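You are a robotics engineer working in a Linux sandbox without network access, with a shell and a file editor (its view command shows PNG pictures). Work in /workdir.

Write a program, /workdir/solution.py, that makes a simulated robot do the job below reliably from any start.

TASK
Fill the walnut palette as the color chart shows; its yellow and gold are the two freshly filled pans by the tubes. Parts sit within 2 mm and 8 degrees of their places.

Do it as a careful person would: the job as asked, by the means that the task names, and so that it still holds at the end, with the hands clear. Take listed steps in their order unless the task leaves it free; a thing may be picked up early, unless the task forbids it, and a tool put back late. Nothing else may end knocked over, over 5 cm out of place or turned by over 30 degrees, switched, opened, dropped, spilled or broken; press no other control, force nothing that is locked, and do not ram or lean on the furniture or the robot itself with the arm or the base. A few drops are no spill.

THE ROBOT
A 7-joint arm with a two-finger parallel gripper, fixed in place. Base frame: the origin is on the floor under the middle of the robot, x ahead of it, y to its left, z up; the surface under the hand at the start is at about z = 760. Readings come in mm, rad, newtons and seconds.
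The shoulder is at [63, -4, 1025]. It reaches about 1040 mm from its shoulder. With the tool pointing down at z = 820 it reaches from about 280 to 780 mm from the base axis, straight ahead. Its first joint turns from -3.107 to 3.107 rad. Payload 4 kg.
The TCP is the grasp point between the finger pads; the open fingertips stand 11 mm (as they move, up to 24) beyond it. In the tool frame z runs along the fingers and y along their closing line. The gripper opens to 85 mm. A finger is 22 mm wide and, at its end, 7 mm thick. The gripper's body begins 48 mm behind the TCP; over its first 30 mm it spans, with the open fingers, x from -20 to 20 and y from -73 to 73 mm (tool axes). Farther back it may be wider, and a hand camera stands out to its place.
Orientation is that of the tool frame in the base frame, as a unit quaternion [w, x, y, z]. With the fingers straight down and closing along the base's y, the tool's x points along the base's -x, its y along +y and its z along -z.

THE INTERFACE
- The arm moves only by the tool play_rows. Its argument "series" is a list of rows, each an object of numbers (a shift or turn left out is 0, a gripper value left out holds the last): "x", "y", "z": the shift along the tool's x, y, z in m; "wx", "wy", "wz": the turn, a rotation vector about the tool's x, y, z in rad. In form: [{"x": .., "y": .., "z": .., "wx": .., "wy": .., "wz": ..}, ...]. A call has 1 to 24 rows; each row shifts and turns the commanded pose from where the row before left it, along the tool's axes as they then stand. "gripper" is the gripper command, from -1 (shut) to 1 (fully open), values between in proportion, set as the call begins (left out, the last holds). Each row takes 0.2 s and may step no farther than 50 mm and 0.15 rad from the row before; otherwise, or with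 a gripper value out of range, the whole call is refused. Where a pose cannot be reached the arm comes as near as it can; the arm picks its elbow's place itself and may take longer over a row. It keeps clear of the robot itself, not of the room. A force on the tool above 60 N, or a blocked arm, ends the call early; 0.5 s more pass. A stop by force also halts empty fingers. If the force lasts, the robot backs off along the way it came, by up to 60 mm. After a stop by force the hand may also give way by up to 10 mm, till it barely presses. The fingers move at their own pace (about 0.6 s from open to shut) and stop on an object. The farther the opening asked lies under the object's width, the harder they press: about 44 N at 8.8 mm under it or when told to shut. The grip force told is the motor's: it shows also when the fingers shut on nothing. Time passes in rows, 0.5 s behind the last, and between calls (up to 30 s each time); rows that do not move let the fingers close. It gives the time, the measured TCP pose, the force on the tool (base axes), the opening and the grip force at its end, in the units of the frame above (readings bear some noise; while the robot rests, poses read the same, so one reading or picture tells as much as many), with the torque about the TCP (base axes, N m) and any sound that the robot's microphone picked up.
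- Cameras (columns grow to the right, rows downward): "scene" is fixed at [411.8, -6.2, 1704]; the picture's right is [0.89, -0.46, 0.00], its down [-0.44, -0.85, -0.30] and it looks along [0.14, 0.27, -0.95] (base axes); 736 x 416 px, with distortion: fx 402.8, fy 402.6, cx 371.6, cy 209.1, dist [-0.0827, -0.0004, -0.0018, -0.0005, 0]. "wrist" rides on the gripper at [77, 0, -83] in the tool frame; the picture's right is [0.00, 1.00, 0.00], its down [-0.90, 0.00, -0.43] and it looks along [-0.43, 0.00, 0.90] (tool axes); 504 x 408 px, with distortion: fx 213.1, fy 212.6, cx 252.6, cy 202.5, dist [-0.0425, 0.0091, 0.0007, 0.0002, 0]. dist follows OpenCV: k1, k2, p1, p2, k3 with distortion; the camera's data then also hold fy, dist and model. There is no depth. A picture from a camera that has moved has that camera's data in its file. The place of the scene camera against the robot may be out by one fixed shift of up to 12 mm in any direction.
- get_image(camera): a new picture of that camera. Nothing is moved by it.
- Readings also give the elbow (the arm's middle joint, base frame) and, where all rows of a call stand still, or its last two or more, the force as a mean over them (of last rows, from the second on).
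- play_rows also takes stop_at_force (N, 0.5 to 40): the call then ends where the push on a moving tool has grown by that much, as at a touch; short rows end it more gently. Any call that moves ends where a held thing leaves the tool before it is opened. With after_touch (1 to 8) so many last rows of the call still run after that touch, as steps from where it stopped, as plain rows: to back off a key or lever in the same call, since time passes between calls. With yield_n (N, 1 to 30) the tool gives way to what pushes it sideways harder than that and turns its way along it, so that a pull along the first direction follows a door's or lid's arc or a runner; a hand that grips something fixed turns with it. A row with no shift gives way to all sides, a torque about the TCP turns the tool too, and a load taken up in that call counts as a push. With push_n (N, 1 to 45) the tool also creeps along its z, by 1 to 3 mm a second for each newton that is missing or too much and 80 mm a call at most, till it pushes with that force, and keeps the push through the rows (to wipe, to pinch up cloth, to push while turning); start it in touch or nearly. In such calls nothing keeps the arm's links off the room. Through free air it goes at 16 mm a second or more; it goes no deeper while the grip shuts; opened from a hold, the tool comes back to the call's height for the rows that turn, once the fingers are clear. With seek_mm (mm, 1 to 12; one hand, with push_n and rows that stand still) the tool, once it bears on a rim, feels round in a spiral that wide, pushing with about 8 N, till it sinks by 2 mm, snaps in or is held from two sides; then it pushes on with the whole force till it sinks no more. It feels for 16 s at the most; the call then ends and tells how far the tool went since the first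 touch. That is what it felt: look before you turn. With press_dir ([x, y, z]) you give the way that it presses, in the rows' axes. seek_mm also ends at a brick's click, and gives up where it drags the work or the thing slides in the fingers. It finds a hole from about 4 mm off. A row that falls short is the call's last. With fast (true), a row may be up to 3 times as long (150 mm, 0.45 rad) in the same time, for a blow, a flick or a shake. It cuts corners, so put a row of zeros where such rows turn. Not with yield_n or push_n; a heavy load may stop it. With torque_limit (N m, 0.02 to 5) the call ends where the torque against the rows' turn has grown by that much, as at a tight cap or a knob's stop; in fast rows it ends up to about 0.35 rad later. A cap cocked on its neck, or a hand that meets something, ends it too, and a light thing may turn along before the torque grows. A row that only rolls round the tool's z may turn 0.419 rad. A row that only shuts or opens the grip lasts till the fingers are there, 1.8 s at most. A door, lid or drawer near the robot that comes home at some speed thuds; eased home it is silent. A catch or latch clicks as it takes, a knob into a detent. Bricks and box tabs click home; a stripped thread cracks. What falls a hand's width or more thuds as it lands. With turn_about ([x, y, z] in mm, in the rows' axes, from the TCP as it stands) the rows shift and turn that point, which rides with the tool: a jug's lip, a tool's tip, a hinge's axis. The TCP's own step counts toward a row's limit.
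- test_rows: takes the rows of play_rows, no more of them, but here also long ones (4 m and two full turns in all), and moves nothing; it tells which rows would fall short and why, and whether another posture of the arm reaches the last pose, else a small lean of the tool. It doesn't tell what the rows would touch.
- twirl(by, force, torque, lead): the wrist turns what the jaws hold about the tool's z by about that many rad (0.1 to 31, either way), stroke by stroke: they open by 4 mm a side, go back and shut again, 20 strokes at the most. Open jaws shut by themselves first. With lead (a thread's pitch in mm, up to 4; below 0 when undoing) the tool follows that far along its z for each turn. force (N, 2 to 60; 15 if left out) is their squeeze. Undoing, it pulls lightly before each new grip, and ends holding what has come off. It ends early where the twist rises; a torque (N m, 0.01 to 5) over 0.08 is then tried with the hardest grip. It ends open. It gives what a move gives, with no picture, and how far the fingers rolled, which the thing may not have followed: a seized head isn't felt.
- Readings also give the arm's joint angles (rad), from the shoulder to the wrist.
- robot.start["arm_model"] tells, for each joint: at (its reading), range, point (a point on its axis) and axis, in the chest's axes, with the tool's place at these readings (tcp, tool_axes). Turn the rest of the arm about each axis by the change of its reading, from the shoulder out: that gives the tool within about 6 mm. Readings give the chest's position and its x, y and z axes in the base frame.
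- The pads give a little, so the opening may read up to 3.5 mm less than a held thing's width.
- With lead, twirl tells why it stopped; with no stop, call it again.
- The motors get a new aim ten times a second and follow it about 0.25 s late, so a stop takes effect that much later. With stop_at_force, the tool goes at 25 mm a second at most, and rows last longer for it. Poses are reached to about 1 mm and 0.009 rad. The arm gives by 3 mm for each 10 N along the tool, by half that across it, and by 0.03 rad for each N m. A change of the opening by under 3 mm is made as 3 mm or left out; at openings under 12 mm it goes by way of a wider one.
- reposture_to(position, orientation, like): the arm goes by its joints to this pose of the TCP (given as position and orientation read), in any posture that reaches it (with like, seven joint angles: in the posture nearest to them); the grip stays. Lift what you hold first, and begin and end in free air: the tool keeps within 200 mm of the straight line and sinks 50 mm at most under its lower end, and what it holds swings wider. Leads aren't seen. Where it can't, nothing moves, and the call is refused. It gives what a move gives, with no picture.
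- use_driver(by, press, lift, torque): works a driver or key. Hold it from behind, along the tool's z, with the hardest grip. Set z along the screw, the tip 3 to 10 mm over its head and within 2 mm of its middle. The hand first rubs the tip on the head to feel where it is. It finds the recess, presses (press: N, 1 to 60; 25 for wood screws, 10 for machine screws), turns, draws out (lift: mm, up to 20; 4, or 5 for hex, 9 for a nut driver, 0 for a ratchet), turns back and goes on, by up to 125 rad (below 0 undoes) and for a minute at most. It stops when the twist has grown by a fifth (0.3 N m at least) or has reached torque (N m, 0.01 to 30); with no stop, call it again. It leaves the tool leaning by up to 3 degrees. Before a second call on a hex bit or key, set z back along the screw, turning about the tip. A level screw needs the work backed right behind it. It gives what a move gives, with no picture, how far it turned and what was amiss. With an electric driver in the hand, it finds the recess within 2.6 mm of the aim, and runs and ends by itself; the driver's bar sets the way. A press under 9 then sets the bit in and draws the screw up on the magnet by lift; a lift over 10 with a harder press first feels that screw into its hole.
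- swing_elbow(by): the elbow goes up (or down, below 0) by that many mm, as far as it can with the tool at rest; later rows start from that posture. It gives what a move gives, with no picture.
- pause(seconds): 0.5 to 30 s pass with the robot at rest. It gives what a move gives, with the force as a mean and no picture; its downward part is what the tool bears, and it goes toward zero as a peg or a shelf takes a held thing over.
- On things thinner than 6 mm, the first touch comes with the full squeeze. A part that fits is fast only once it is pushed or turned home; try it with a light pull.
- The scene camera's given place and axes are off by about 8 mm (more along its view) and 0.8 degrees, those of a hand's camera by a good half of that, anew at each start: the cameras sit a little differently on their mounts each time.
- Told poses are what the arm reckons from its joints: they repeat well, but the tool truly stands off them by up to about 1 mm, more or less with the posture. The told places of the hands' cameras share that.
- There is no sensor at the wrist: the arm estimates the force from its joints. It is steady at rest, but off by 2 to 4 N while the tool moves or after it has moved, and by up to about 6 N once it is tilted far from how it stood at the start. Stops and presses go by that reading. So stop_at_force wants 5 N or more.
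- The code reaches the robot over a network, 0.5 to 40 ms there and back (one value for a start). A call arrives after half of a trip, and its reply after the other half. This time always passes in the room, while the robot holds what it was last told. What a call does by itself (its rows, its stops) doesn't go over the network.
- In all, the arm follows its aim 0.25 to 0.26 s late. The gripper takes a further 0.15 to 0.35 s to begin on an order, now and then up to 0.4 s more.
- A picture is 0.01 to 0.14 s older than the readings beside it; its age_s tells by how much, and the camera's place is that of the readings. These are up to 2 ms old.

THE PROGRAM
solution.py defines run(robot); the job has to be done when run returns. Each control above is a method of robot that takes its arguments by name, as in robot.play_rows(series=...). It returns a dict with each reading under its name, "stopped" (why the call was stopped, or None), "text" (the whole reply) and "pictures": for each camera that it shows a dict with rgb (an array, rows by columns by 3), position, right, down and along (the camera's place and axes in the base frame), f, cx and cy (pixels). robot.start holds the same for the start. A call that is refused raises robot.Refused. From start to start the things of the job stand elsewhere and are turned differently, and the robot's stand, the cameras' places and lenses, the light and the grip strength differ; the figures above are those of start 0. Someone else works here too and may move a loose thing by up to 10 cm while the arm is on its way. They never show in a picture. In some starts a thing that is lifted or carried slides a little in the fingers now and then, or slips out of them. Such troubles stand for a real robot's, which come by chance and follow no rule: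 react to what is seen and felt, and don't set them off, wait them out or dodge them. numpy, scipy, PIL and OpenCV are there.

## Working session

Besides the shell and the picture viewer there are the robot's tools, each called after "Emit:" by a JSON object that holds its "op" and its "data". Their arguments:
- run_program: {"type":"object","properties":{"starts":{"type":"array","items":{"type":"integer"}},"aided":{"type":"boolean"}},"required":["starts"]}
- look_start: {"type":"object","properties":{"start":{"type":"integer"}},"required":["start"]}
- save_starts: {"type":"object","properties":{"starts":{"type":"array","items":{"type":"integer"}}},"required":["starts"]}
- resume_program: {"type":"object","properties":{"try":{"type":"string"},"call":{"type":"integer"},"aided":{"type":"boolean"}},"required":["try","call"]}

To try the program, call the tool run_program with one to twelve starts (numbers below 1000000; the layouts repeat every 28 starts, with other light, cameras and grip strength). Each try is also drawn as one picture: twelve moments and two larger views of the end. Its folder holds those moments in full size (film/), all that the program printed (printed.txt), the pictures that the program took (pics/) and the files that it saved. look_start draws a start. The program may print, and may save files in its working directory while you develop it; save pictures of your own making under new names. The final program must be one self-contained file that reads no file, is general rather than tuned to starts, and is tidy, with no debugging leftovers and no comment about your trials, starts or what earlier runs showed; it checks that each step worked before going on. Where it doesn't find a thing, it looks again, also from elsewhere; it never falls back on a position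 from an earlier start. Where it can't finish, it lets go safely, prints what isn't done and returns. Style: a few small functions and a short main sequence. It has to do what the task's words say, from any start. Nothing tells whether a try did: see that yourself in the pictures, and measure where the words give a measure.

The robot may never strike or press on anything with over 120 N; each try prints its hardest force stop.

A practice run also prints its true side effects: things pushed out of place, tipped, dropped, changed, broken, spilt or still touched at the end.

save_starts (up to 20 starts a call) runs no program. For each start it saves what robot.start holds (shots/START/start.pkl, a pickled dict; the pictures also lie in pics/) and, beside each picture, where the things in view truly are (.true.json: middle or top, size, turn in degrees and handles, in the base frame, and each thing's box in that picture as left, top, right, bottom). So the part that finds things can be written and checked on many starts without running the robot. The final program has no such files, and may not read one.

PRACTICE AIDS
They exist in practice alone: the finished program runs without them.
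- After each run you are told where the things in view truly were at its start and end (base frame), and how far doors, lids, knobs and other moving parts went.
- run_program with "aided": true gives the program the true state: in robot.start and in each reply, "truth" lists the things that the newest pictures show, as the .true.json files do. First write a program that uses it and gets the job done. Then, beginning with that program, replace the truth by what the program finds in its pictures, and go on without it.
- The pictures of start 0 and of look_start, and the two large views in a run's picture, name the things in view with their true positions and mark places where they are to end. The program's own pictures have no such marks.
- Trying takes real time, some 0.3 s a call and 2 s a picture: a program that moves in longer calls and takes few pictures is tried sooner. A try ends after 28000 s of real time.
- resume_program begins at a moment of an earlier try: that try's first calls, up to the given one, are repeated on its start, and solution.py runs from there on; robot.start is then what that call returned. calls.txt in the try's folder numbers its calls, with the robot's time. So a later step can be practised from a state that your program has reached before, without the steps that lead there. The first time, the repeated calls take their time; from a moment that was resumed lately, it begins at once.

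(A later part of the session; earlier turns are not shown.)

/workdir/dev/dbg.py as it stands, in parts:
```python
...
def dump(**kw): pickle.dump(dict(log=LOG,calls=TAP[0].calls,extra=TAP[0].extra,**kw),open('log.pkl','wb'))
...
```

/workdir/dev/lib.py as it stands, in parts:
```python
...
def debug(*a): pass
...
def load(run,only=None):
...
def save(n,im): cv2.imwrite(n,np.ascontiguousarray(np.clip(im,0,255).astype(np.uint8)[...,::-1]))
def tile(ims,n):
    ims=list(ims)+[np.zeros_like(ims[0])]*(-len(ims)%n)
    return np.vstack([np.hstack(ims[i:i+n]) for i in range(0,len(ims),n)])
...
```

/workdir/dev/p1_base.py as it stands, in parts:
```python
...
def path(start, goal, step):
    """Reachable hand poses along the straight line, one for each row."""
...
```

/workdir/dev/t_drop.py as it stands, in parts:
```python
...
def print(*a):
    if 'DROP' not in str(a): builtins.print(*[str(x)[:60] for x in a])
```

```bash
cd /workdir; cat dev/p5_main.py; cat dev/build.sh dev/build_drop.sh dev/t_drop.py dev/t_job.py dev/final.py dev/lib.py dev/dbg.py
```

```text
def prepare(arm):
    """Finds the palette and fits the camera's place to it, anew if the views disagree."""
    arm.take_posture()
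    z = NOMINAL_DESK + MAT_THICKNESS + PALETTE_SIZE[2]
    for _ in range(3):
        try:
            return Desk(arm, calibrate(arm, find_palette(arm, z, {})))
        except Trouble as trouble:
            print(f"palette: {trouble}")
    raise Lost("the palette's place is not known")


def work(desk):
    """Moves one part after another, till an inspection leaves nothing to do."""
    desk.survey()
    while desk.to_do:
        name = next_part(desk)
        desk.attempts[name] += 1
        try:
            attempt(desk, name)
        except Lost as trouble:
            print(f"{name}: {trouble}")
            desk.attempts[name] += IN_A_ROW
        except Trouble as trouble:
            print(f"{name}: {trouble}")
            debug("TROUBLE", name, trouble)
            recover(desk)
        if not desk.to_do and not desk.inspected:
            inspect(desk)


def withdraw(arm, desk):
    """Lays down what is still held and raises the open hand."""
    try:
        if desk and desk.hold:
            free_hand(desk)
        arm.move(shifted(arm.hand, 60 * UP), exact=False)
        arm.move(shifted(arm.hand, 60 * UP), opening=FULL_OPENING, exact=False)
    except (Trouble, arm.robot.Refused) as trouble:
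        print(f"The hand is not clear: {trouble}")


def run(robot):
    arm, desk = Arm(robot), None
    try:
        desk = prepare(arm)
        work(desk)
    except (Trouble, robot.Refused) as trouble:
        print(f"Stopped: {trouble}")
    withdraw(arm, desk)
    missing = [name for name in JOB if not desk or name not in desk.filled]
    print(f"Not done: {', '.join(missing)}" if missing else "The palette is filled.")
cd /workdir/dev; cat p[0-9]_*.py dbg.py t_job.py > ../solution.py; python3 -m pyflakes ../solution.py 2>/dev/null | head; python3 -c "import ast;ast.parse(open('../solution.py').read())"
cd /workdir/dev; cat p[0-9]_*.py dbg.py t_job.py t_drop.py > ../solution.py; python3 -c "import ast;ast.parse(open('../solution.py').read())"

_insert = insert
DROPPED = set(); RNG = [None]
def insert(desk):
    arm, name = desk.arm, desk.hold.name
    if RNG[0] is None: RNG[0] = np.random.default_rng(int(abs(desk.palette[0,3])*1000))
    rng = RNG[0]
    if name not in DROPPED:
        DROPPED.add(name)
        if rng.random() < 0.5:
            hands = path(arm.hand, desk.carried(seating_hand(desk)), 5)
            ks = [k for k, h in enumerate(hands) if desk.on_palette(h[:3, 3], 15)]
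            k = rng.choice(ks)
            arm.move(hands[max(k - 6, 0)])
            try: arm.move(hands[min(k + 6, len(hands) - 1)], opening=arm.opening + 4.5, step=15 if name in WET else 35)
            except Trouble: pass
            debug("DROP", name, apply(inverse(desk.palette), arm.hand[:3, 3]).round())
            raise Trouble("DROP")
    _insert(desk)
import builtins
def print(*a):
    if 'DROP' not in str(a): builtins.print(*[str(x)[:60] for x in a])
_run, _work = run, work
KEEP = {}
def work(desk):
    KEEP['desk'] = desk
    _work(desk)
def run(robot):
    robot = Tap(robot)
    try:
        _run(robot)
    finally:
        desk = KEEP.get('desk')
        dump(mount=desk and desk.arm.mount, palette=desk and desk.palette)
import glob,re,ast,collections
parts=[open(f).read().strip('\n') for f in sorted(glob.glob('/workdir/dev/p[0-9]_*.py'))]
src='\n\n\n'.join(parts)+'\n'
src=''.join(l for l in src.splitlines(True) if not re.match(r'\s*debug(_drift)?\(',l))
assert 'debug' not in src
t=ast.parse(src)
loads=collections.Counter(n.id for n in ast.walk(t) if isinstance(n,ast.Name) and isinstance(n.ctx,ast.Load))
attrs=collections.Counter(n.attr for n in ast.walk(t) if isinstance(n,ast.Attribute) and isinstance(n.ctx,ast.Load))
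for n in ast.walk(t):
    if isinstance(n,(ast.FunctionDef,ast.ClassDef)) and not loads[n.name] and not attrs[n.name] and n.name not in('run','__init__'): print('unused',n.name)
    if isinstance(n,ast.FunctionDef):
        st={m.id for m in ast.walk(n) if isinstance(m,ast.Name) and isinstance(m.ctx,ast.Store)}|{a.arg for a in n.args.args}
        ld={m.id for m in ast.walk(n) if isinstance(m,ast.Name) and isinstance(m.ctx,ast.Load)}
        if st-ld-{'_'}: print('unused in',n.name,st-ld-{'_'})
for n in t.body:
    if isinstance(n,ast.Assign):
        for m in ast.walk(n.targets[0]):
            if isinstance(m,ast.Name) and not loads[m.id]: print('unused',m.id)
for i,l in enumerate(src.splitlines()):
    if len(l)>100: print('long',i,l)
open('/workdir/solution.py','w').write(src); print(len(src.splitlines()),'lines')
import glob,pickle,sys,os,time
for f in sorted(glob.glob('/workdir/dev/p[0-9]_*.py')): exec(compile(open(f).read(),f,'exec'))
def debug(*a): pass
np.set_printoptions(suppress=True,linewidth=200,precision=2)
def load(run,only=None):
    d=pickle.load(open(f'/workdir/runs/{run}/log.pkl','rb'))
    from types import SimpleNamespace as NS
    for k,l in enumerate(d['log']):
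        if only is not None and k not in only: l['pic']=None; continue
        if l['pic']['rgb'].shape[1]!=504: l['view']=View(l['pic']); continue
        c=[c for c in d['calls'] if c[0]<l['n']][-1]; w,x,y,z=c[2]
        P=pose(c[1],Rotation.from_quat([x,y,z,w]).as_rotvec())@pose(TIP*UP)
        l['view']=View(l['pic'],NS(hand=P,mount=d['mount'],opening=l['opening']))
    return d
def save(n,im): cv2.imwrite(n,np.ascontiguousarray(np.clip(im,0,255).astype(np.uint8)[...,::-1]))
def tile(ims,n):
    ims=list(ims)+[np.zeros_like(ims[0])]*(-len(ims)%n)
    return np.vstack([np.hstack(ims[i:i+n]) for i in range(0,len(ims),n)])
COL=[]
def debug_color(f,c): COL.append((f[:3,3],c))
def recal(d):
    vs=[l['view'] for l in d['log'] if l['tag']=='cal']
    d['mount'],d['palette']=fit_mount(vs,d['mount'],d['palette'])
    for l in d['log']: l['view']=View(l['pic'],d['mount'],l['opening'])
    return d


# ---- development only
import pickle, time
LOG=[];TAG=[''];TAP=[None];LAST={}
def debug(*a):
    open("debug.txt","a").write(f"[{TAP[0].n} p{len(LOG)-1}] "+" ".join(map(str,a)).replace('np.float64','')+"\n")
def debug_color(f,c): pass
def debug_drift(view, hold):
    guess = view.hand @ hold.frame
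    frame, misses = fit_part([view], hold.name, guess, (3, 0.01, 0.01, 1e-4, 1e-4, 1e-4), (3, 1.5))
    LOG[-1]['hold']=(hold.name,hold.frame)
    tr=[t for t in LOG[-1]['truth'] or [] if tkey(t['name'])==hold.name]
    debug("drift", hold.name, round(apply(inverse(guess), frame[:3, 3])[0], 2), round(agreement(misses,1),2), len(misses),
          'true',[(apply(inverse(guess),t['centre'])+(0,0,5)).round(1).tolist()+[t['tilt']] for t in tr])
def tkey(n): return 'yellow' if 'aryl' in n else 'gold' if 'quin' in n else n.split()[0]
class Tap:
    def __init__(s,r): s._r=r; s.start=r.start; s.Refused=r.Refused; s.last=r.start; s.n=0; TAP[0]=s; s.pos={}; s.calls=[]; s.extra=[]
    def __getattr__(s,k):
        f=getattr(s._r,k)
        def g(**kw):
            out=f(**kw); s.n+=1
            if k=='get_image':
                LOG.append(dict(n=s.n,pic=dict(out['pictures'][kw['camera']]),truth=out.get('truth'),opening=s.last['gripper_width'],joints=s.last['joint angles'],tag=TAG[0]))
            elif 'position' in out:
                s.last=out
                s.calls.append((s.n,out['position'],out['orientation'],out['gripper_width'],out['gripper_force'],out['wrist_force'],out['stopped'],out.get('truth')));s.extra.append((s.n,k,kw,out['joint angles'],out['elbow'],out['text']))
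                if out['stopped'] and 'as much as was asked' not in out['stopped']: debug('  !!',k,out['stopped'][:200])
                if 'sound' in out['text'] or 'thud' in out['text']: debug('  SOUND',out['text'][-200:])
            for t in out.get('truth') or []:
                p=np.array(t['centre']); q=s.pos.get(t['name'])
                if q is not None and np.linalg.norm(p-q[0])>2.5 and np.linalg.norm(p-np.array(s.last['position'])+25*UP)>20 and not q[1]:
                    debug('  MOVED',t['name'],q[0],p,t['tilt'])
                s.pos[t['name']]=(p,np.linalg.norm(p-np.array(s.last['position'])+25*UP)<20)
            return out
        return g
def dump(**kw): pickle.dump(dict(log=LOG,calls=TAP[0].calls,extra=TAP[0].extra,**kw),open('log.pkl','wb'))
def report(desk): debug('palette',desk.palette[:3,3].round(1),np.degrees(heading(desk.palette)))
```

```bash
cd /workdir; cat dev/p2_palette.py; cat /tmp/x6.py; cat /tmp/s11.py /tmp/s12.py /tmp/c1.py
```

```text
# ---------------------------------------------------------------- fitting outlines

Outline = namedtuple("Outline", "points normals")
Edges = namedtuple("Edges", "points pixels across")
PROFILE_STEP = 0.15


def rectangle(centre, size, spacing, z=0.0):
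    """Points along the sides of a rectangle, with their outward normals."""
    points, normals = [], []
    for axis in (0, 1):
        count = max(2, int(size[1 - axis] / spacing))
        along = np.linspace(-0.5, 0.5, count + 2)[1:-1] * size[1 - axis]
        for side in (-1, 1):
            normal = side * np.eye(3)[axis]
            middle = np.r_[centre, z] + normal * size[axis] / 2
            points += [middle + t * np.eye(3)[1 - axis] for t in along]
            normals += [normal] * count
    return Outline(np.array(points), np.array(normals))


def circle(centre, radius, count, z=0.0):
    angles = np.arange(count) * 2 * np.pi / count
    normals = np.c_[np.cos(angles), np.sin(angles), np.zeros(count)]
    return Outline(np.r_[centre, z] + radius * normals, normals)


def joined(parts):
    return type(parts[0])(*map(np.concatenate, zip(*parts)))


def subset(part, keep):
    return type(part)(*(values[keep] for values in part))


def find_edges(view, camera, frame, outline, image, reach, ridge=False):
    """Looks across the outline for the steepest outward rise, or the brightest ridge."""
    across = np.arange(-reach - 2, reach + 2, PROFILE_STEP)
    tangents = np.cross(UP, outline.normals)
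    grid = (outline.points[:, None, None] + outline.normals[:, None, None] * across[:, None, None]
            + tangents[:, None, None] * np.linspace(-1.6, 1.6, 5)[:, None])
    pixels = view.pixels(apply(frame, grid), camera)
    profiles = view.sample(pixels, image).mean(axis=2)
    response = gaussian_filter1d(-profiles if ridge else profiles, 0.45 / PROFILE_STEP,
                                 order=1 + ridge, mode="nearest")
    best = np.where(abs(across) <= reach, response, -np.inf).argmax(axis=1)
    rows = np.arange(len(best))
    along = unit(pixels[rows, best, -1] - pixels[rows, best, 0])
    edges = Edges(outline.points, pixels[rows, best, 2], along[:, ::-1] * (1, -1))
    return subset(edges, view.shows(pixels).all(axis=(1, 2)))


def fit_outline(views, place, match, spread, reaches):
    """Finds the change, of about the given spread, that lays an outline on its edges.

    place(change, view) gives the poses of the camera and of the thing, and
    match(view, camera, frame, reach) the edges near the thing's outline.
    Also returns by how many pixels each edge is missed.
    """
    def misses(change):
        parts = []
        for view, edges in zip(views, found):
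            camera, frame = place(change, view)
            gaps = view.pixels(apply(frame, edges.points), camera) - edges.pixels
            parts.append((gaps * edges.across).sum(axis=1))
        return np.concatenate(parts)

    change, spread = np.zeros(len(spread)), np.array(spread, float)
    for reach in reaches:
        found = [match(view, *place(change, view), reach) for view in views]
        change = least_squares(lambda c: np.r_[misses(c) / max(0.35, reach / 3), c / spread],
                               change, loss="soft_l1", x_scale=spread, max_nfev=12).x
    return change, abs(misses(change))


def agreement(misses, limit=0.8):
    """The share of the edges that lie on the fitted outline."""
    return np.mean(misses < limit) if len(misses) else 0.0


def slid(frame, change):
    return frame @ pose((change[0], change[1], 0), change[2] * UP)


def beyond(points, size):
    """How far points lie outside a rectangle about the origin."""
    return (abs(points[..., :2]) - np.divide(size[:2], 2)).max(axis=-1)


def best_placing(view, middle, cell, cells, maps, weights):
    """Slides and turns a pattern over a level grid; gives its best score and its frame there.

    maps(rgb, seen) gives some features of the picture, and weights(points)
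    for each of them what it counts at these points of the pattern.
    """
    grid = np.arange(-cells, cells + 1) * cell
    features = [np.float32(feature) for feature in maps(*view.top_view(middle, grid, grid))]
    x, y = np.meshgrid(*[np.arange(-48, 49) * cell] * 2)
    best = (-np.inf, None)
    for yaw in np.radians(np.arange(0, 360, 3)):
        points = apply(pose(turn=-yaw * UP), np.stack([x, y, 0 * x], -1))
        score = sum(cv2.filter2D(feature, -1, weight)
                    for feature, weight in zip(features, weights(points)))
        row, column = np.unravel_index(score.argmax(), score.shape)
        if score.max() > best[0]:
            best = (score.max(), middle @ pose((grid[column], grid[row], 0), yaw * UP))
    return best


def mean_over(region):
    return region / region.sum()


def brownness(rgb, least=0.08):
    red, green, blue = np.moveaxis(rgb, -1, 0)
    return np.clip(((red - blue) / (red + green + blue + 20) - least) / 0.1, 0, 1) * (red > green)


def tealness(rgb):
    red, green, blue = np.moveaxis(rgb, -1, 0)
    return np.clip(((np.minimum(green, blue) - red) / (red + green + 20) - 0.08) / 0.15, 0, 1)


def whiteness(rgb):
    return rgb.min(axis=-1)


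# ---------------------------------------------------------------- the palette

BORDER = rectangle((0, 0), PALETTE_SIZE, 7, -BEVEL)
RECESSES = {name: rectangle(pocket.centre, np.add(pocket.size, POCKET_PLAY), 8, -BEVEL)
            for name, pocket in POCKETS.items()}
RECESSES["dish"] = circle(WELL_CENTRE, WELL_RADIUS, 16, -BEVEL)
RECESSES["brush"] = rectangle(GROOVE_CENTRE, GROOVE_SIZE, 10, -BEVEL)
# How far edges are sought, step by step, for a poor first guess and for a good one.
NARROWINGS = ((40, 30, 20, 14, 10, 6, 4, 2, 1.5, 1.2, 1), (12, 8, 5, 2, 1.5, 1.2, 1))


def palette_matcher(filled):
    """Matches the palette's border and, from near, its empty recesses and its pans' rims."""
    empty = [outline for name, outline in RECESSES.items() if name not in filled]
    rims = [rectangle(frame[:2, 3], np.subtract(POCKETS[name].size, RIM), 8, frame[2, 3])
            for name, frame in filled.items() if name in POCKETS and frame is not None]

    def match(view, camera, frame, reach):
        eye = apply(inverse(frame), camera[:3, 3])
        facing = ((eye - BORDER.points) * BORDER.normals).sum(axis=1) > -2
        foot = BORDER.points - np.outer(facing, (PALETTE_SIZE[2] - BEVEL) * UP)
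        red, blue = view.rgb[..., 0].copy(), view.rgb[..., 2]
        if reach >= 3:
            return find_edges(view, camera, frame, Outline(foot, BORDER.normals), blue - red, reach)
        parts = [find_edges(view, camera, frame, subset(BORDER, ~facing), blue - red, reach)]
        if empty:
            parts.append(find_edges(view, camera, frame, joined(empty), red, reach))
        if rims:
            parts.append(find_edges(view, camera, frame, joined(rims), whiteness(view.rgb),
                                    reach, ridge=True))
        return joined(parts)
    return match


def fit_palette(view, guess, filled, spread, reaches):
    """The palette's pose near the guess, and the share of its edges that agree."""
    def place(change, view):
        return view.camera, slid(guess, change) @ pose(change[3] * UP, (*change[4:], 0))

    change, misses = fit_outline([view], place, palette_matcher(filled),
                                 spread * np.array([1, 1, 0.01, 0.3, 0.002, 0.002]), reaches)
    return slid(guess, change), agreement(misses)


def spot_palette(view, z):
    """The likeliest place of a walnut board of the palette's size, either way round."""
    def maps(rgb, seen):
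        brown = brownness(rgb, 0.05)
        return brown * seen, np.where(seen, brown, 0.3)

    def weights(points):
        outside = beyond(points, PALETTE_SIZE)
        return mean_over(outside < 0), -2 * mean_over((outside > 4) & (outside < 20))

    return best_placing(view, pose((400, 0, z)), 4.0, 160, maps, weights)


def row_yaw(palette):
    """The yaw along the palette's rows that twists the wrist least."""
    outward = azimuth(palette[:3, 3])
    return outward + wrap(heading(palette) - outward, np.pi)


def overviews(arm, z, near):
    """Pictures of the desk from high up, first near a given place if there is one."""
    spots = [] if near is None else [near[:2] + 50 * unit(near[:2] - SHOULDER[:2])]
    spots += [SHOULDER[:2] + 560 * np.array([np.cos(angle), np.sin(angle)])
              for angle in np.radians((35, 5, -25, 60))]
    if near is None:
        yield View(arm.robot.start["pictures"]["scene"])
    for spot in spots:
        yield arm.look_from(camera_over(np.r_[spot, z + 330], azimuth(spot)), FULL_OPENING)
        yield arm.look_from_above()


def find_palette(arm, z, filled, near=None):
    for overview in overviews(arm, z, near):
        score, guess = spot_palette(overview, z)
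        if score < 0.47:
            continue
        for _ in range(2):
            view = arm.look_from(camera_over(apply(guess, (0, 0, 210)), row_yaw(guess))
                                 @ pose((60, 0, 0)), FULL_OPENING)
            _, guess = spot_palette(view, z)
            fits = [fit_palette(view, slid(guess, (0, 0, turn)), filled, 10, reaches[:-2])
                    for turn in (0, np.pi) for reaches in NARROWINGS]
            palette, share = max(fits, key=lambda fit: fit[1])
            debug("palette", score, [f[1] for f in fits])
            if share > 0.7:
                return palette
    raise Trouble("the walnut palette is not to be seen")


def fit_mount(views, mount, palette):
    """Fits the camera's place on the hand and the palette's place to several views."""
    def place(change, view):
        return view.hand @ mount @ pose(change[3:6], change[6:]), slid(palette, change)

    spread = [8, 8, 0.03] + [6] * 3 + [0.015] * 3
    change, misses = max((fit_outline(views, place, palette_matcher({}), spread, reaches)
                          for reaches in NARROWINGS), key=lambda fit: agreement(fit[1]))
    debug("mount", np.round(change, 4), agreement(misses), np.median(misses))
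    if agreement(misses) < 0.68:
        raise Trouble("the views of the palette disagree")
    return mount @ pose(change[3:6], change[6:]), slid(palette, change)


def calibrate(arm, palette):
    """Views the palette from opposite sides and feels its height; returns its pose."""
    along = row_yaw(palette)
    across = along - np.sign(along - azimuth(palette[:3, 3])) * np.pi / 2
    views = [arm.look_from(camera_over(apply(palette, (0, 0, 140)), yaw) @ pose((ahead, 0, 0)))
             for yaw, ahead in ((along, 90), (along, -30), (across, 20),
                                (2 * across - along, 90), (2 * across - along, -30))]
    arm.mount, palette = fit_mount(views, arm.mount, palette)
    bare = hand_pose(apply(palette, (0, -27, 0)), 2 * across - along)
    arm.move(shifted(bare, 30 * UP), opening=4)
    arm.move(shifted(bare, 15 * UP))
    short = arm.feel(shifted(bare, -12 * UP), forces=(5, 5), step=2.0)
    rise = (short - 12) * UP
    arm.move(shifted(bare, rise + 30 * UP))
    debug("rise", rise)
    if short < 1.5:
        raise Trouble("the palette's top is not to be felt")
    arm.mount, palette = fit_mount(views, pose(-rise) @ arm.mount, shifted(palette, rise))
    return palette


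exec(open('/workdir/dev/lib.py').read())
def debug(*a): print(*a)
d=load('040_start2005',{288,291,296,382,383,384}); P=d['palette']; V=lambda i:d['log'][i]['view']
ims=[]
for i in (288,296,382):
    s=spot_brush(V(i),P@pose((0,-85,-5)))
    if i==288: g=s[0].frame
print(apply(inverse(P),g[:3,3]))
fr,sh=measure([V(382),V(384)],'brush',[g]); print(apply(inverse(P),fr[:3,3]))
for i,f in ((288,g),(382,fr),(384,fr)):
    v=V(i); xs=np.arange(-100,100,.25); ys=np.arange(-16,16,.25)
    rgb,_=v.top_view(f@pose((0,0,-4.5)),xs,ys); sh=PARTS['brush'].shade(rgb)
    ims+=[rgb*1.5,np.repeat((255+4*sh)[...,None],3,2)]
save('/tmp/a.png',tile(ims,2))
exec(open('/workdir/dev/lib.py').read())

ii=[int(a) for a in sys.argv[2:]]; d=load(sys.argv[1],set(ii))
save('/tmp/a.png',tile([d['log'][i]['view'].rgb for i in ii],3))
exec(open('/workdir/dev/lib.py').read())
# RUN:pic[:x,y,z] ... crops zoomed about a world point
ims=[]; cache={}
for a in sys.argv[1:]:
    r,i,p=a.split(':'); d=load(r,[int(i)])
    v=d['log'][int(i)]['view']; c=v.pixels(np.array(eval(p),float))
    h=90 if v.camera[2,3]<900 or True else 60
    M=np.array([[2.2,0,200-2.2*c[0]],[0,2.2,200-2.2*c[1]]])
    ims.append(cv2.warpAffine(v.rgb,M,(400,400),flags=cv2.INTER_CUBIC))
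save('/tmp/a.png',tile(ims,4))
import pickle,sys,numpy as np
np.set_printoptions(suppress=True,linewidth=200,precision=1)
d=pickle.load(open(f'/workdir/runs/{sys.argv[1]}/log.pkl','rb'))
a,b=int(sys.argv[2]),int(sys.argv[3]); keys=sys.argv[4:]
for n,p,q,w,f,F,st,tr in d['calls']:
    if a<=n<=b:
        print(n,np.array(p)-[0,0,23.7],round(w,1),round(f,1),np.array(F),(st or '')[:40],[(t['name'][:6],t['centre'],t.get('tilt'),t.get('turn')) for t in tr or [] if any(k in t['name'] for k in keys)])
```

```bash
cd /workdir; grep -n -i "brush" runs/040_start2005/debug.txt | head -70; echo; grep -n -i "brush" runs/040_start2004/debug.txt | head -40
```

```text
5:[20 p6] brush 0.6156385 [363. 235. 782.] 135.97116954304772 0.4679691637380993
6:[22 p7] brush 1.1580081 [422. 176. 782.] -44.99351877113477 0.24976720272528005
7:[24 p8] brush 0.5387992 [500.  67. 782.] 121.02534725102426 0.6433696908997713
8:[26 p9] brush 0.7022159 [695. 151. 782.] 145.57171409233484 0.7422408049319487
9:[28 p10] brush 0.8939661 [422. 176. 782.] -45.41466827451418 0.4200571848330056
10:[30 p11] brush 0.6376829 [252. 310. 782.] -47.45645741221224 0.6665402229916474
11:[38 p15] brush 1.1649224 [423. 176. 782.] -44.89540566005791 0.32587408180293154
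186:[396 p107] brush 0.33239967 [367. 231. 782.] -111.02596413088678 1.0
187:[398 p108] brush 0.7793139 [423. 177. 782.] -44.8429493974267 0.26221614347145966
188:[400 p109] brush 0.4917556 [555.   1. 782.] -68.90685679879093 0.7064484692996392
189:[402 p110] brush 0.68143296 [692. 151. 782.] 149.70982349683106 0.8736770865104394
190:[404 p111] brush 0.6014606 [389. 170. 782.] 137.17766132750592 0.7980028615146428
191:[406 p112] brush 0.48173967 [355. 283. 782.] -56.168735134287886 0.7739853063781232
192:[414 p116] brush 1.1179756 [424. 176. 782.] -45.42057694969918 0.27161317854690614
322:[664 p182] brush 0.67884284 [373. 225. 782.] 135.3581672661705 0.392205768917842
323:[666 p183] brush 1.0778611 [423. 176. 782.] -44.991899741503126 0.16368075824933181
324:[668 p184] brush 0.43613642 [552.   6. 782.] -71.75582954560247 0.45514670426585696
325:[670 p185] brush 0.701831 [697. 150. 782.] 148.65529031031758 0.8321776285900514
326:[672 p186] brush 0.85683525 [422. 175. 782.] -44.97022907599807 0.3415111911331688
327:[674 p187] brush 0.6673728 [248. 309. 782.] -50.17710260965632 0.6432194414063367
328:[682 p191] brush 1.1844087 [422. 176. 782.] -45.2334088776038 0.28846380296853735
512:[1030 p270] sight brush ('brush', (1.1), array([0., 0.]))
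513:[1034 p272] measure brush [422.8 176.  782.6] 0.2 0.98 1
514:[1034 p272] grip brush 0.0 [-12.    0.   -7.5] True 3 0
516:[1042 p272] DROP brush [-27. -41.  19.]
517:[1042 p272] TROUBLE brush DROP
537:[1058 p278] sight brush ('brush', 0.0, array([0., 0.]))
538:[1062 p280] measure brush [467.6 228.5 765.1] 11.5 0.27 1
539:[1062 p280] TROUBLE brush its outline is not clear
560:[1080 p287] brush 0.50504285 [326. 249. 782.] -21.31098441311862 0.7387352971674975
561:[1082 p288] brush 0.78486043 [462. 207. 782.] -45.29840327796383 0.9239856053949491
562:[1084 p289] brush 0.5837357 [584. -32. 782.] -45.31230665538636 0.36642295386966145
563:[1086 p290] brush 0.70846117 [695. 151. 782.] 146.76439376448047 0.6351525147717172
564:[1088 p291] brush 0.5422959 [436. 125. 782.] 136.76484852364652 0.6791164451602807
565:[1090 p292] brush 0.5711772 [254. 307. 782.] -47.466829278903006 0.7273525064747539
566:[1098 p296] brush 0.8132799 [578. -27. 782.] -45.022272326023575 0.6569167827614184
567:[1100 p297] sight brush ('brush', (1.8), array([0., 0.]))
568:[1104 p299] measure brush [576.7 -30.8 770.5] 4.8 0.68 1
569:[1104 p299] TROUBLE brush its outline is not clear
589:[1120 p305] sight brush ('brush', (1.9), array([0., 0.]))
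590:[1124 p307] measure brush [696.8 154.1 780.7] 11.1 0.39 1
591:[1124 p307] TROUBLE brush its outline is not clear
638:[1170 p322] brush 0.32722673 [362. 233. 782.] -104.91594728562374 1.0
639:[1172 p323] brush 0.49302045 [429. 271. 782.] -122.91594728562374 1.0
640:[1174 p324] brush 0.33503437 [ 714. -115.  782.] -110.91594728562379 1.0
641:[1176 p325] brush 0.7136759 [696. 151. 782.] 145.6053190374481 0.5305959786466701
642:[1178 p326] brush 0.551752 [383. 177. 782.] -43.70534569548749 0.7879998587290203
643:[1180 p327] brush 0.48333335 [219. 572. 782.] 23.639969972968114 0.5326421865517197
644:[1188 p331] brush 0.71283305 [581. -30. 782.] -44.801414709474166 0.6922205213671966
662:[1233 p342] brush 0.48204893 [444. 260. 782.] -147.86719436187147 0.09489521638558947
663:[1235 p343] brush 0.57729053 [461. 207. 782.] -44.334145228063484 0.10691885189589875
664:[1237 p344] brush 0.42311245 [ 817. -254.  782.] 160.25983300695913 0.3618833792858094
665:[1239 p345] brush 0.7231492 [697. 149. 782.] 147.65387197195565 0.6356332866825802
666:[1241 p346] brush 0.6380465 [333. 244. 782.] -29.764506916215346 0.6058860790286137
667:[1243 p347] brush 0.5742448 [270. 287. 782.] -47.14420289115412 0.7516362146372122
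668:[1251 p351] brush 0.7436632 [698. 156. 782.] 139.59674643275775 0.5774170421212298
687:[1296 p362] brush 0.47630873 [456. 243. 782.] -158.16600266055397 0.24755148186845607
688:[1298 p363] brush 0.8864933 [462. 207. 782.] -44.31551452584179 0.8352346147552665
689:[1300 p364] brush 0.60985833 [584. -33. 782.] -44.77155807225316 0.5588132581512527
690:[1302 p365] brush 0.7036232 [696. 152. 782.] 146.2341970453526 0.7464602394904439
691:[1304 p366] brush 0.531906 [442. 119. 782.] 137.2966194764566 0.7256048810635144
692:[1306 p367] brush 0.60004467 [256. 305. 782.] -46.95578776800846 0.7389651701439915
693:[1314 p371] brush 0.7853982 [582. -31. 782.] -44.8709815821191 0.6446793514173316
717:[1374 p382] sight brush ('brush', (1.9), array([0., 0.]))
718:[1378 p384] measure brush [462.1 206.5 775.4] 0.3 0.41 1
719:[1378 p384] TROUBLE brush its outline is not clear
742:[1394 p390] sight brush ('brush', (2.1), array([0., 0.]))
743:[1398 p392] measure brush [257.4 308.3 793.7] 10.1 0.56 1
744:[1398 p392] TROUBLE brush its outline is not clear
767:[1414 p398] sight brush ('brush', (1.9), array([0., 0.]))

6:[20 p6] brush 0.6453419 [324. -45. 782.] 89.2992828959954 0.41078502472205825
7:[22 p7] brush 1.2501721 [ 323. -124.  782.] -89.9512719885073 0.20145456024079927
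8:[24 p8] brush 0.526 [ 353. -361.  782.] 52.67338544149589 0.674583525617335
9:[26 p9] brush 0.65987194 [ 296. -387.  782.] 88.17383529213096 0.7642181560207758
10:[28 p10] brush 1.0240223 [ 323. -124.  782.] -90.36162389846857 0.3048665169462077
11:[30 p11] brush 0.5977397 [296.  82. 782.] -95.07220051879196 0.5921465541104276
12:[38 p15] brush 1.1982869 [ 324. -125.  782.] -90.36287148480247 0.2821838216070759
465:[906 p217] sight brush ('brush', (1.0), array([0., 0.]))
466:[910 p219] measure brush [ 323.1 -125.   782.5] 0.3 0.98 1
467:[910 p219] grip brush 0.0 [-12.    0.   -7.5] True 2 0
469:[919 p219] DROP brush [-27. -41.  20.]
470:[919 p219] TROUBLE brush DROP
490:[935 p225] sight brush ('brush', 0.0, array([0., 0.]))
491:[939 p227] measure brush [ 391.6 -119.3  764.3] 11.9 0.27 1
492:[939 p227] TROUBLE brush its outline is not clear
513:[957 p234] brush 0.3663837 [ 15. 144. 782.] 63.18536727267668 0.3715596771941277
514:[959 p235] brush 0.40047342 [  58. -102.  782.] -145.35813882247857 0.4964621162376291
515:[961 p236] brush 0.44080567 [ 272. -328.  782.] -89.59816695664615 0.5438918056056647
516:[963 p237] brush 0.89547956 [ 295. -337.  782.] 89.98248320068511 0.8064713946166346
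517:[965 p238] brush 1.0649412 [ 370. -129.  782.] -90.05320313253172 0.5477868522762366
518:[967 p239] brush 0.4883029 [ 281. -117.  782.] 47.730762120124 0.018005150435021877
519:[975 p243] brush 1.0964699 [ 369. -130.  782.] -89.81880375981508 0.5733834418332501
520:[977 p244] sight brush ('brush', (1.5), array([0., 0.]))
521:[981 p246] measure brush [ 366.8 -129.1  775.9] 0.3 0.74 1
522:[981 p246] TROUBLE brush its outline is not clear
542:[997 p252] sight brush ('brush', (1.9), array([0., 0.]))
543:[1001 p254] measure brush [ 297.5 -337.1  793.9] 12.0 0.57 1
544:[1001 p254] TROUBLE brush its outline is not clear
621:[1095 p285] brush 0.47433436 [398. -91. 782.] 162.0129196977153 0.012062290027566473
622:[1097 p286] brush 0.8693361 [ 366. -129.  782.] -90.72358088608229 0.05501849924141072
623:[1099 p287] brush 0.28910407 [ 295. -711.  782.] 127.39095456936714 0.33364135366151443
624:[1101 p288] brush 0.6233838 [ 500. -337.  782.] 100.74074253982177 0.8596796622546853
625:[1103 p289] brush 1.1363112 [ 369. -131.  782.] -90.83286644175575 0.8470517148020498
626:[1105 p290] brush 0.60413647 [294.  78. 782.] 89.94669960327057 0.7772969220583341
627:[1113 p294] brush 1.0844247 [ 369. -130.  782.] -90.67080023728101 0.6705034167216858
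657:[1181 p309] sight brush ('brush', (2.2), array([0., 0.]))
658:[1185 p311] measure brush [299.1  79.2 795.8] 7.5 0.48 1
659:[1185 p311] TROUBLE brush its outline is not clear
682:[1201 p317] sight brush ('brush', (1.2), array([0., 0.]))
683:[1205 p319] measure brush [ 366.8 -129.1  776.1] 0.9 0.74 1
```

```bash
cd /workdir; cat > /tmp/y1.py <<'E'
exec(open('/workdir/dev/lib.py').read())
ims=[]
for r,ii in (('040_start2005',(382,383,384)),('040_start2004',(244,245,246)),('040_start2002',(175,176,177))):
    d=load(r,set(ii)); ims+=[d['log'][i]['view'].rgb for i in ii]
save('/tmp/a.png',tile(ims,3))
E
OMP_NUM_THREADS=1 python3 /tmp/y1.py; grep -n "brush" runs/040_start2002/debug.txt | tail -12
```

```text
373:[696 p168] brush 0.6768444 [480. 148. 781.] 137.01438745125878 0.7628406872147876
374:[698 p169] brush 0.7656715 [371. 328. 781.] -45.36835244335633 0.26823071438699503
375:[700 p170] brush 0.44768903 [323. 377. 781.] 133.72304776027022 0.17475944161065254
376:[708 p174] brush 0.97315586 [370. 326. 781.] -45.72199923560376 0.410788049072323
377:[710 p175] sight brush ('brush', (1.4), array([0., 0.]))
378:[714 p177] measure brush [369.1 323.5 774.4] 1.6 0.93 1
379:[714 p177] grip brush 3.1 [12.   0.  -7.5] True 3 0
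382:[722 p178] drift brush -0.0 0.0 0 true []
383:[725 p178] insert brush [-0.6  0.1 -0.1] 4.8 [-0. -1.  2.]
385:[730 p179] seated brush [ 0.8 -0.2 -0. ] 0.88 32
406:[772 p194] seated brush [-0.  -0.5  0. ] 1.0 20
467:[890 p227] seated brush [-0.  -0.5  0. ] 1.0 20
```

View /tmp/a.png

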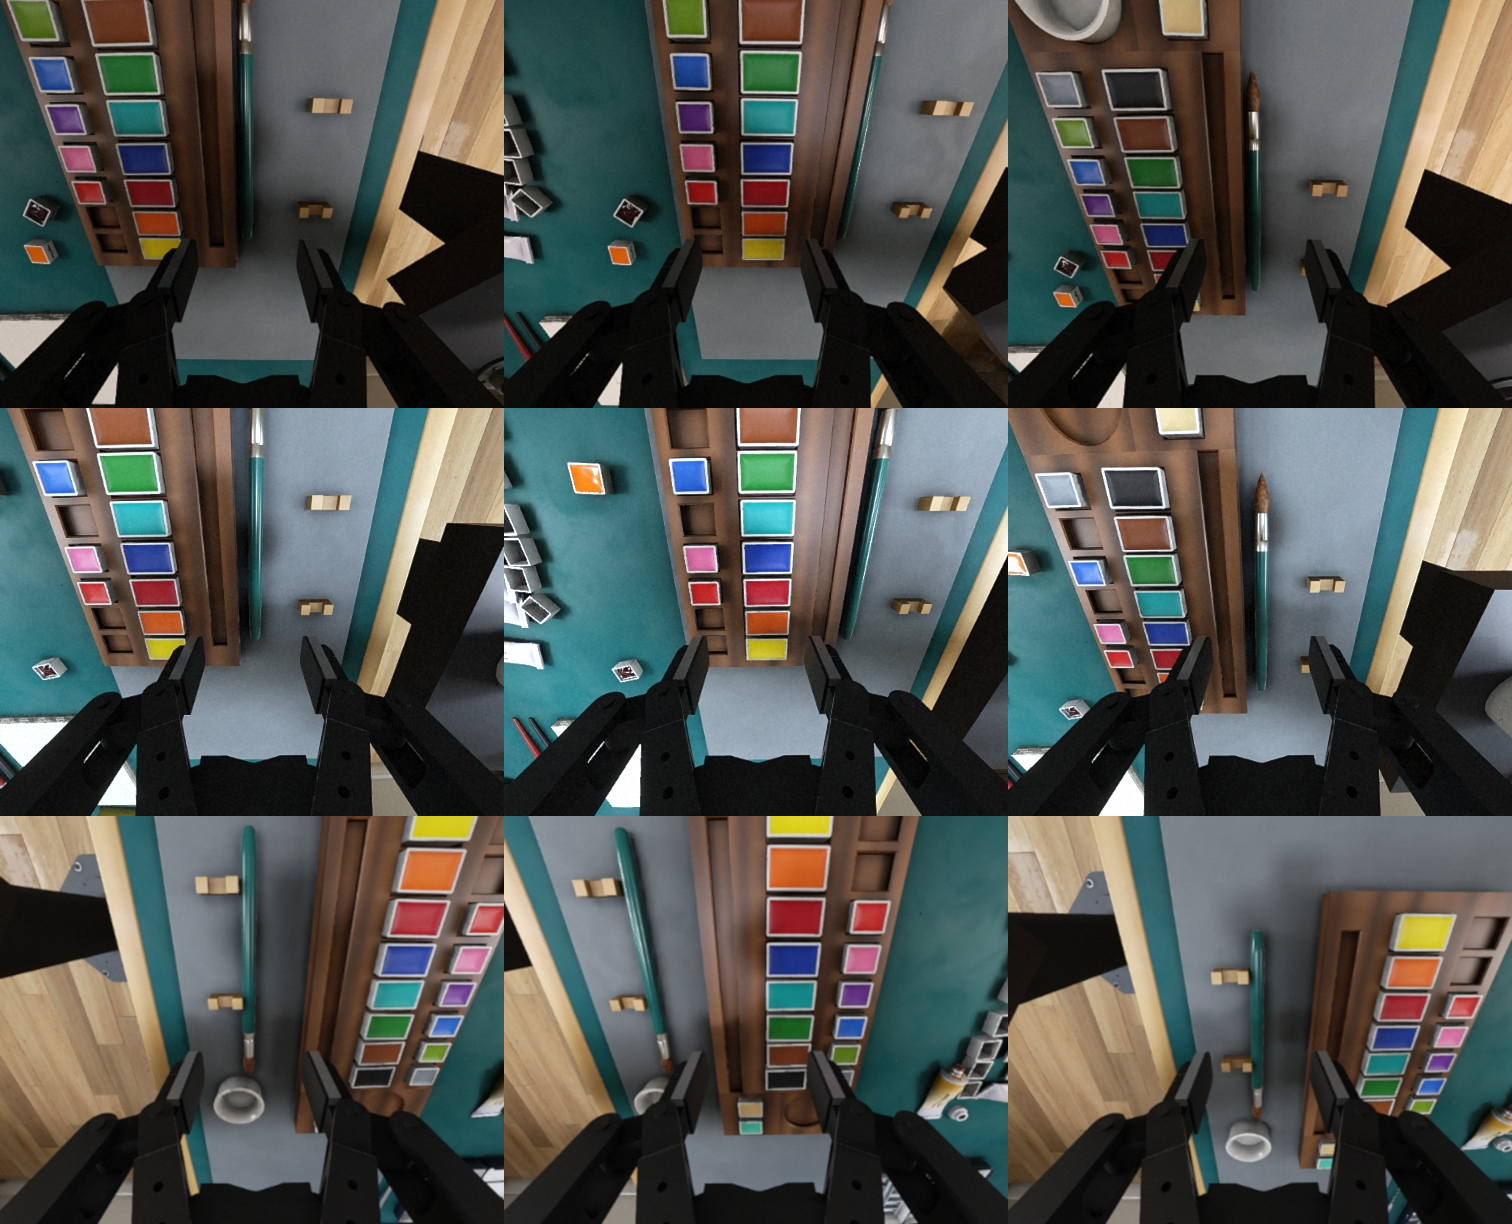

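```bash
cd /workdir; cat > /tmp/y2.py <<'E'
exec(open('/workdir/dev/lib.py').read())
import re
from types import SimpleNamespace as NS
cases=[]
for f in sorted(glob.glob('/workdir/runs/0[234]*_start*/debug.txt')):
    run=f.split('/')[-2]
    if not os.path.exists(f.replace('debug.txt','log.pkl')): continue
    ms=[(int(m[1]),m[2],float(m[3])) for m in re.finditer(r'p(\d+)\] measure brush \[([^\]]*)\] \S+ (\S+)',open(f).read())]
    if not ms: continue
    ms=ms[:6]
    need=set(i for m in ms for i in range(m[0]-2,m[0]+1))
    try: d=load(run,need)
    except Exception as e: print(run,e); continue
    for i,p,sh in ms:
        vs=[d['log'][k]['view'] for k in range(i-2,i+1)]
        for v in vs: v.rgb=v.rgb.astype(np.uint8)
        cases.append(dict(run=run,i=i,p=np.array(p.split(),float),share=sh,views=[(v.rgb,v.focal,v.centre,v.dist,v.hand,v.camera,v.opening) for v in vs],palette=d['palette']))
pickle.dump(cases,open('/tmp/brush_cases.pkl','wb'))
print(len(cases)); print([(c['run'],c['share']) for c in cases])
E
OMP_NUM_THREADS=1 python3 /tmp/y2.py
```

```text
89
[('023_start0', 0.95), ('023_start0', 0.91), ('023_start0', 0.91), ('023_start0', 0.88), ('023_start0', 0.95), ('023_start0', 0.79), ('023_start33', 1.0), ('023_start33', 0.98), ('023_start33', 0.92), ('023_start33', 0.91), ('023_start33', 0.67), ('023_start33', 0.92), ('023_start36', 1.0), ('023_start36', 0.98), ('023_start36', 1.0), ('023_start36', 1.0), ('023_start36', 1.0), ('023_start36', 0.99), ('023_start37', 0.98), ('023_start37', 0.97), ('023_start37', 0.92), ('023_start37', 0.92), ('023_start37', 0.77), ('023_start37', 0.39), ('024_start31', 0.99), ('024_start35', 0.95), ('024_start37', 0.96), ('024_start39', 0.92), ('024_start40', 0.93), ('024_start41', 0.97), ('024_start42', 0.97), ('024_start43',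 0.96), ('024_start44', 0.92), ('024_start45', 0.95), ('024_start46', 0.96), ('024_start47', 0.93), ('030_start40', 0.95), ('030_start43', 0.98), ('030_start44', 0.93), ('030_start48', 0.96), ('030_start49', 0.95), ('030_start50', 0.93), ('030_start51', 0.93), ('030_start52', 0.96), ('030_start53', 0.98), ('030_start54', 0.92), ('030_start55', 0.9), ('030_start72', 0.97), ('032_start1008', 0.96), ('032_start1017', 0.99), ('035_start1008', 0.96), ('035_start1017', 1.0), ('035_start250001', 0.93), ('035_start400444', 0.99), ('035_start654321', 0.97), ('035_start77777', 0.98), ('035_start888001', 1.0), ('035_start888001', 0.88), ('035_start888001', 0.95), ('035_start888001', 0.96), ('035_start888001', 0.69), ('035_start888001', 0.61), ('035_start999999', 0.96), ('036_start2001', 0.83), ('036_start2002', 0.96), ('036_start2004', 0.97), ('036_start2004', 0.26), ('036_start2004', 0.95), ('036_start2005', 0.98), ('036_start2006', 0.96), ('040_start2002', 0.98), ('040_start2002', 0.39), ('040_start2002', 0.93), ('040_start2003', 0.95), ('040_start2004', 0.98), ('040_start2004', 0.27), ('040_start2004', 0.74), ('040_start2004', 0.57), ('040_start2004', 0.48), ('040_start2004', 0.74), ('040_start2005', 0.98), ('040_start2005', 0.27), ('040_start2005', 0.68), ('040_start2005', 0.39), ('040_start2005', 0.41), ('040_start2005', 0.56), ('040_start2007', 1.0), ('040_start2008', 0.99), ('040_start2008', 1.0)]
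```

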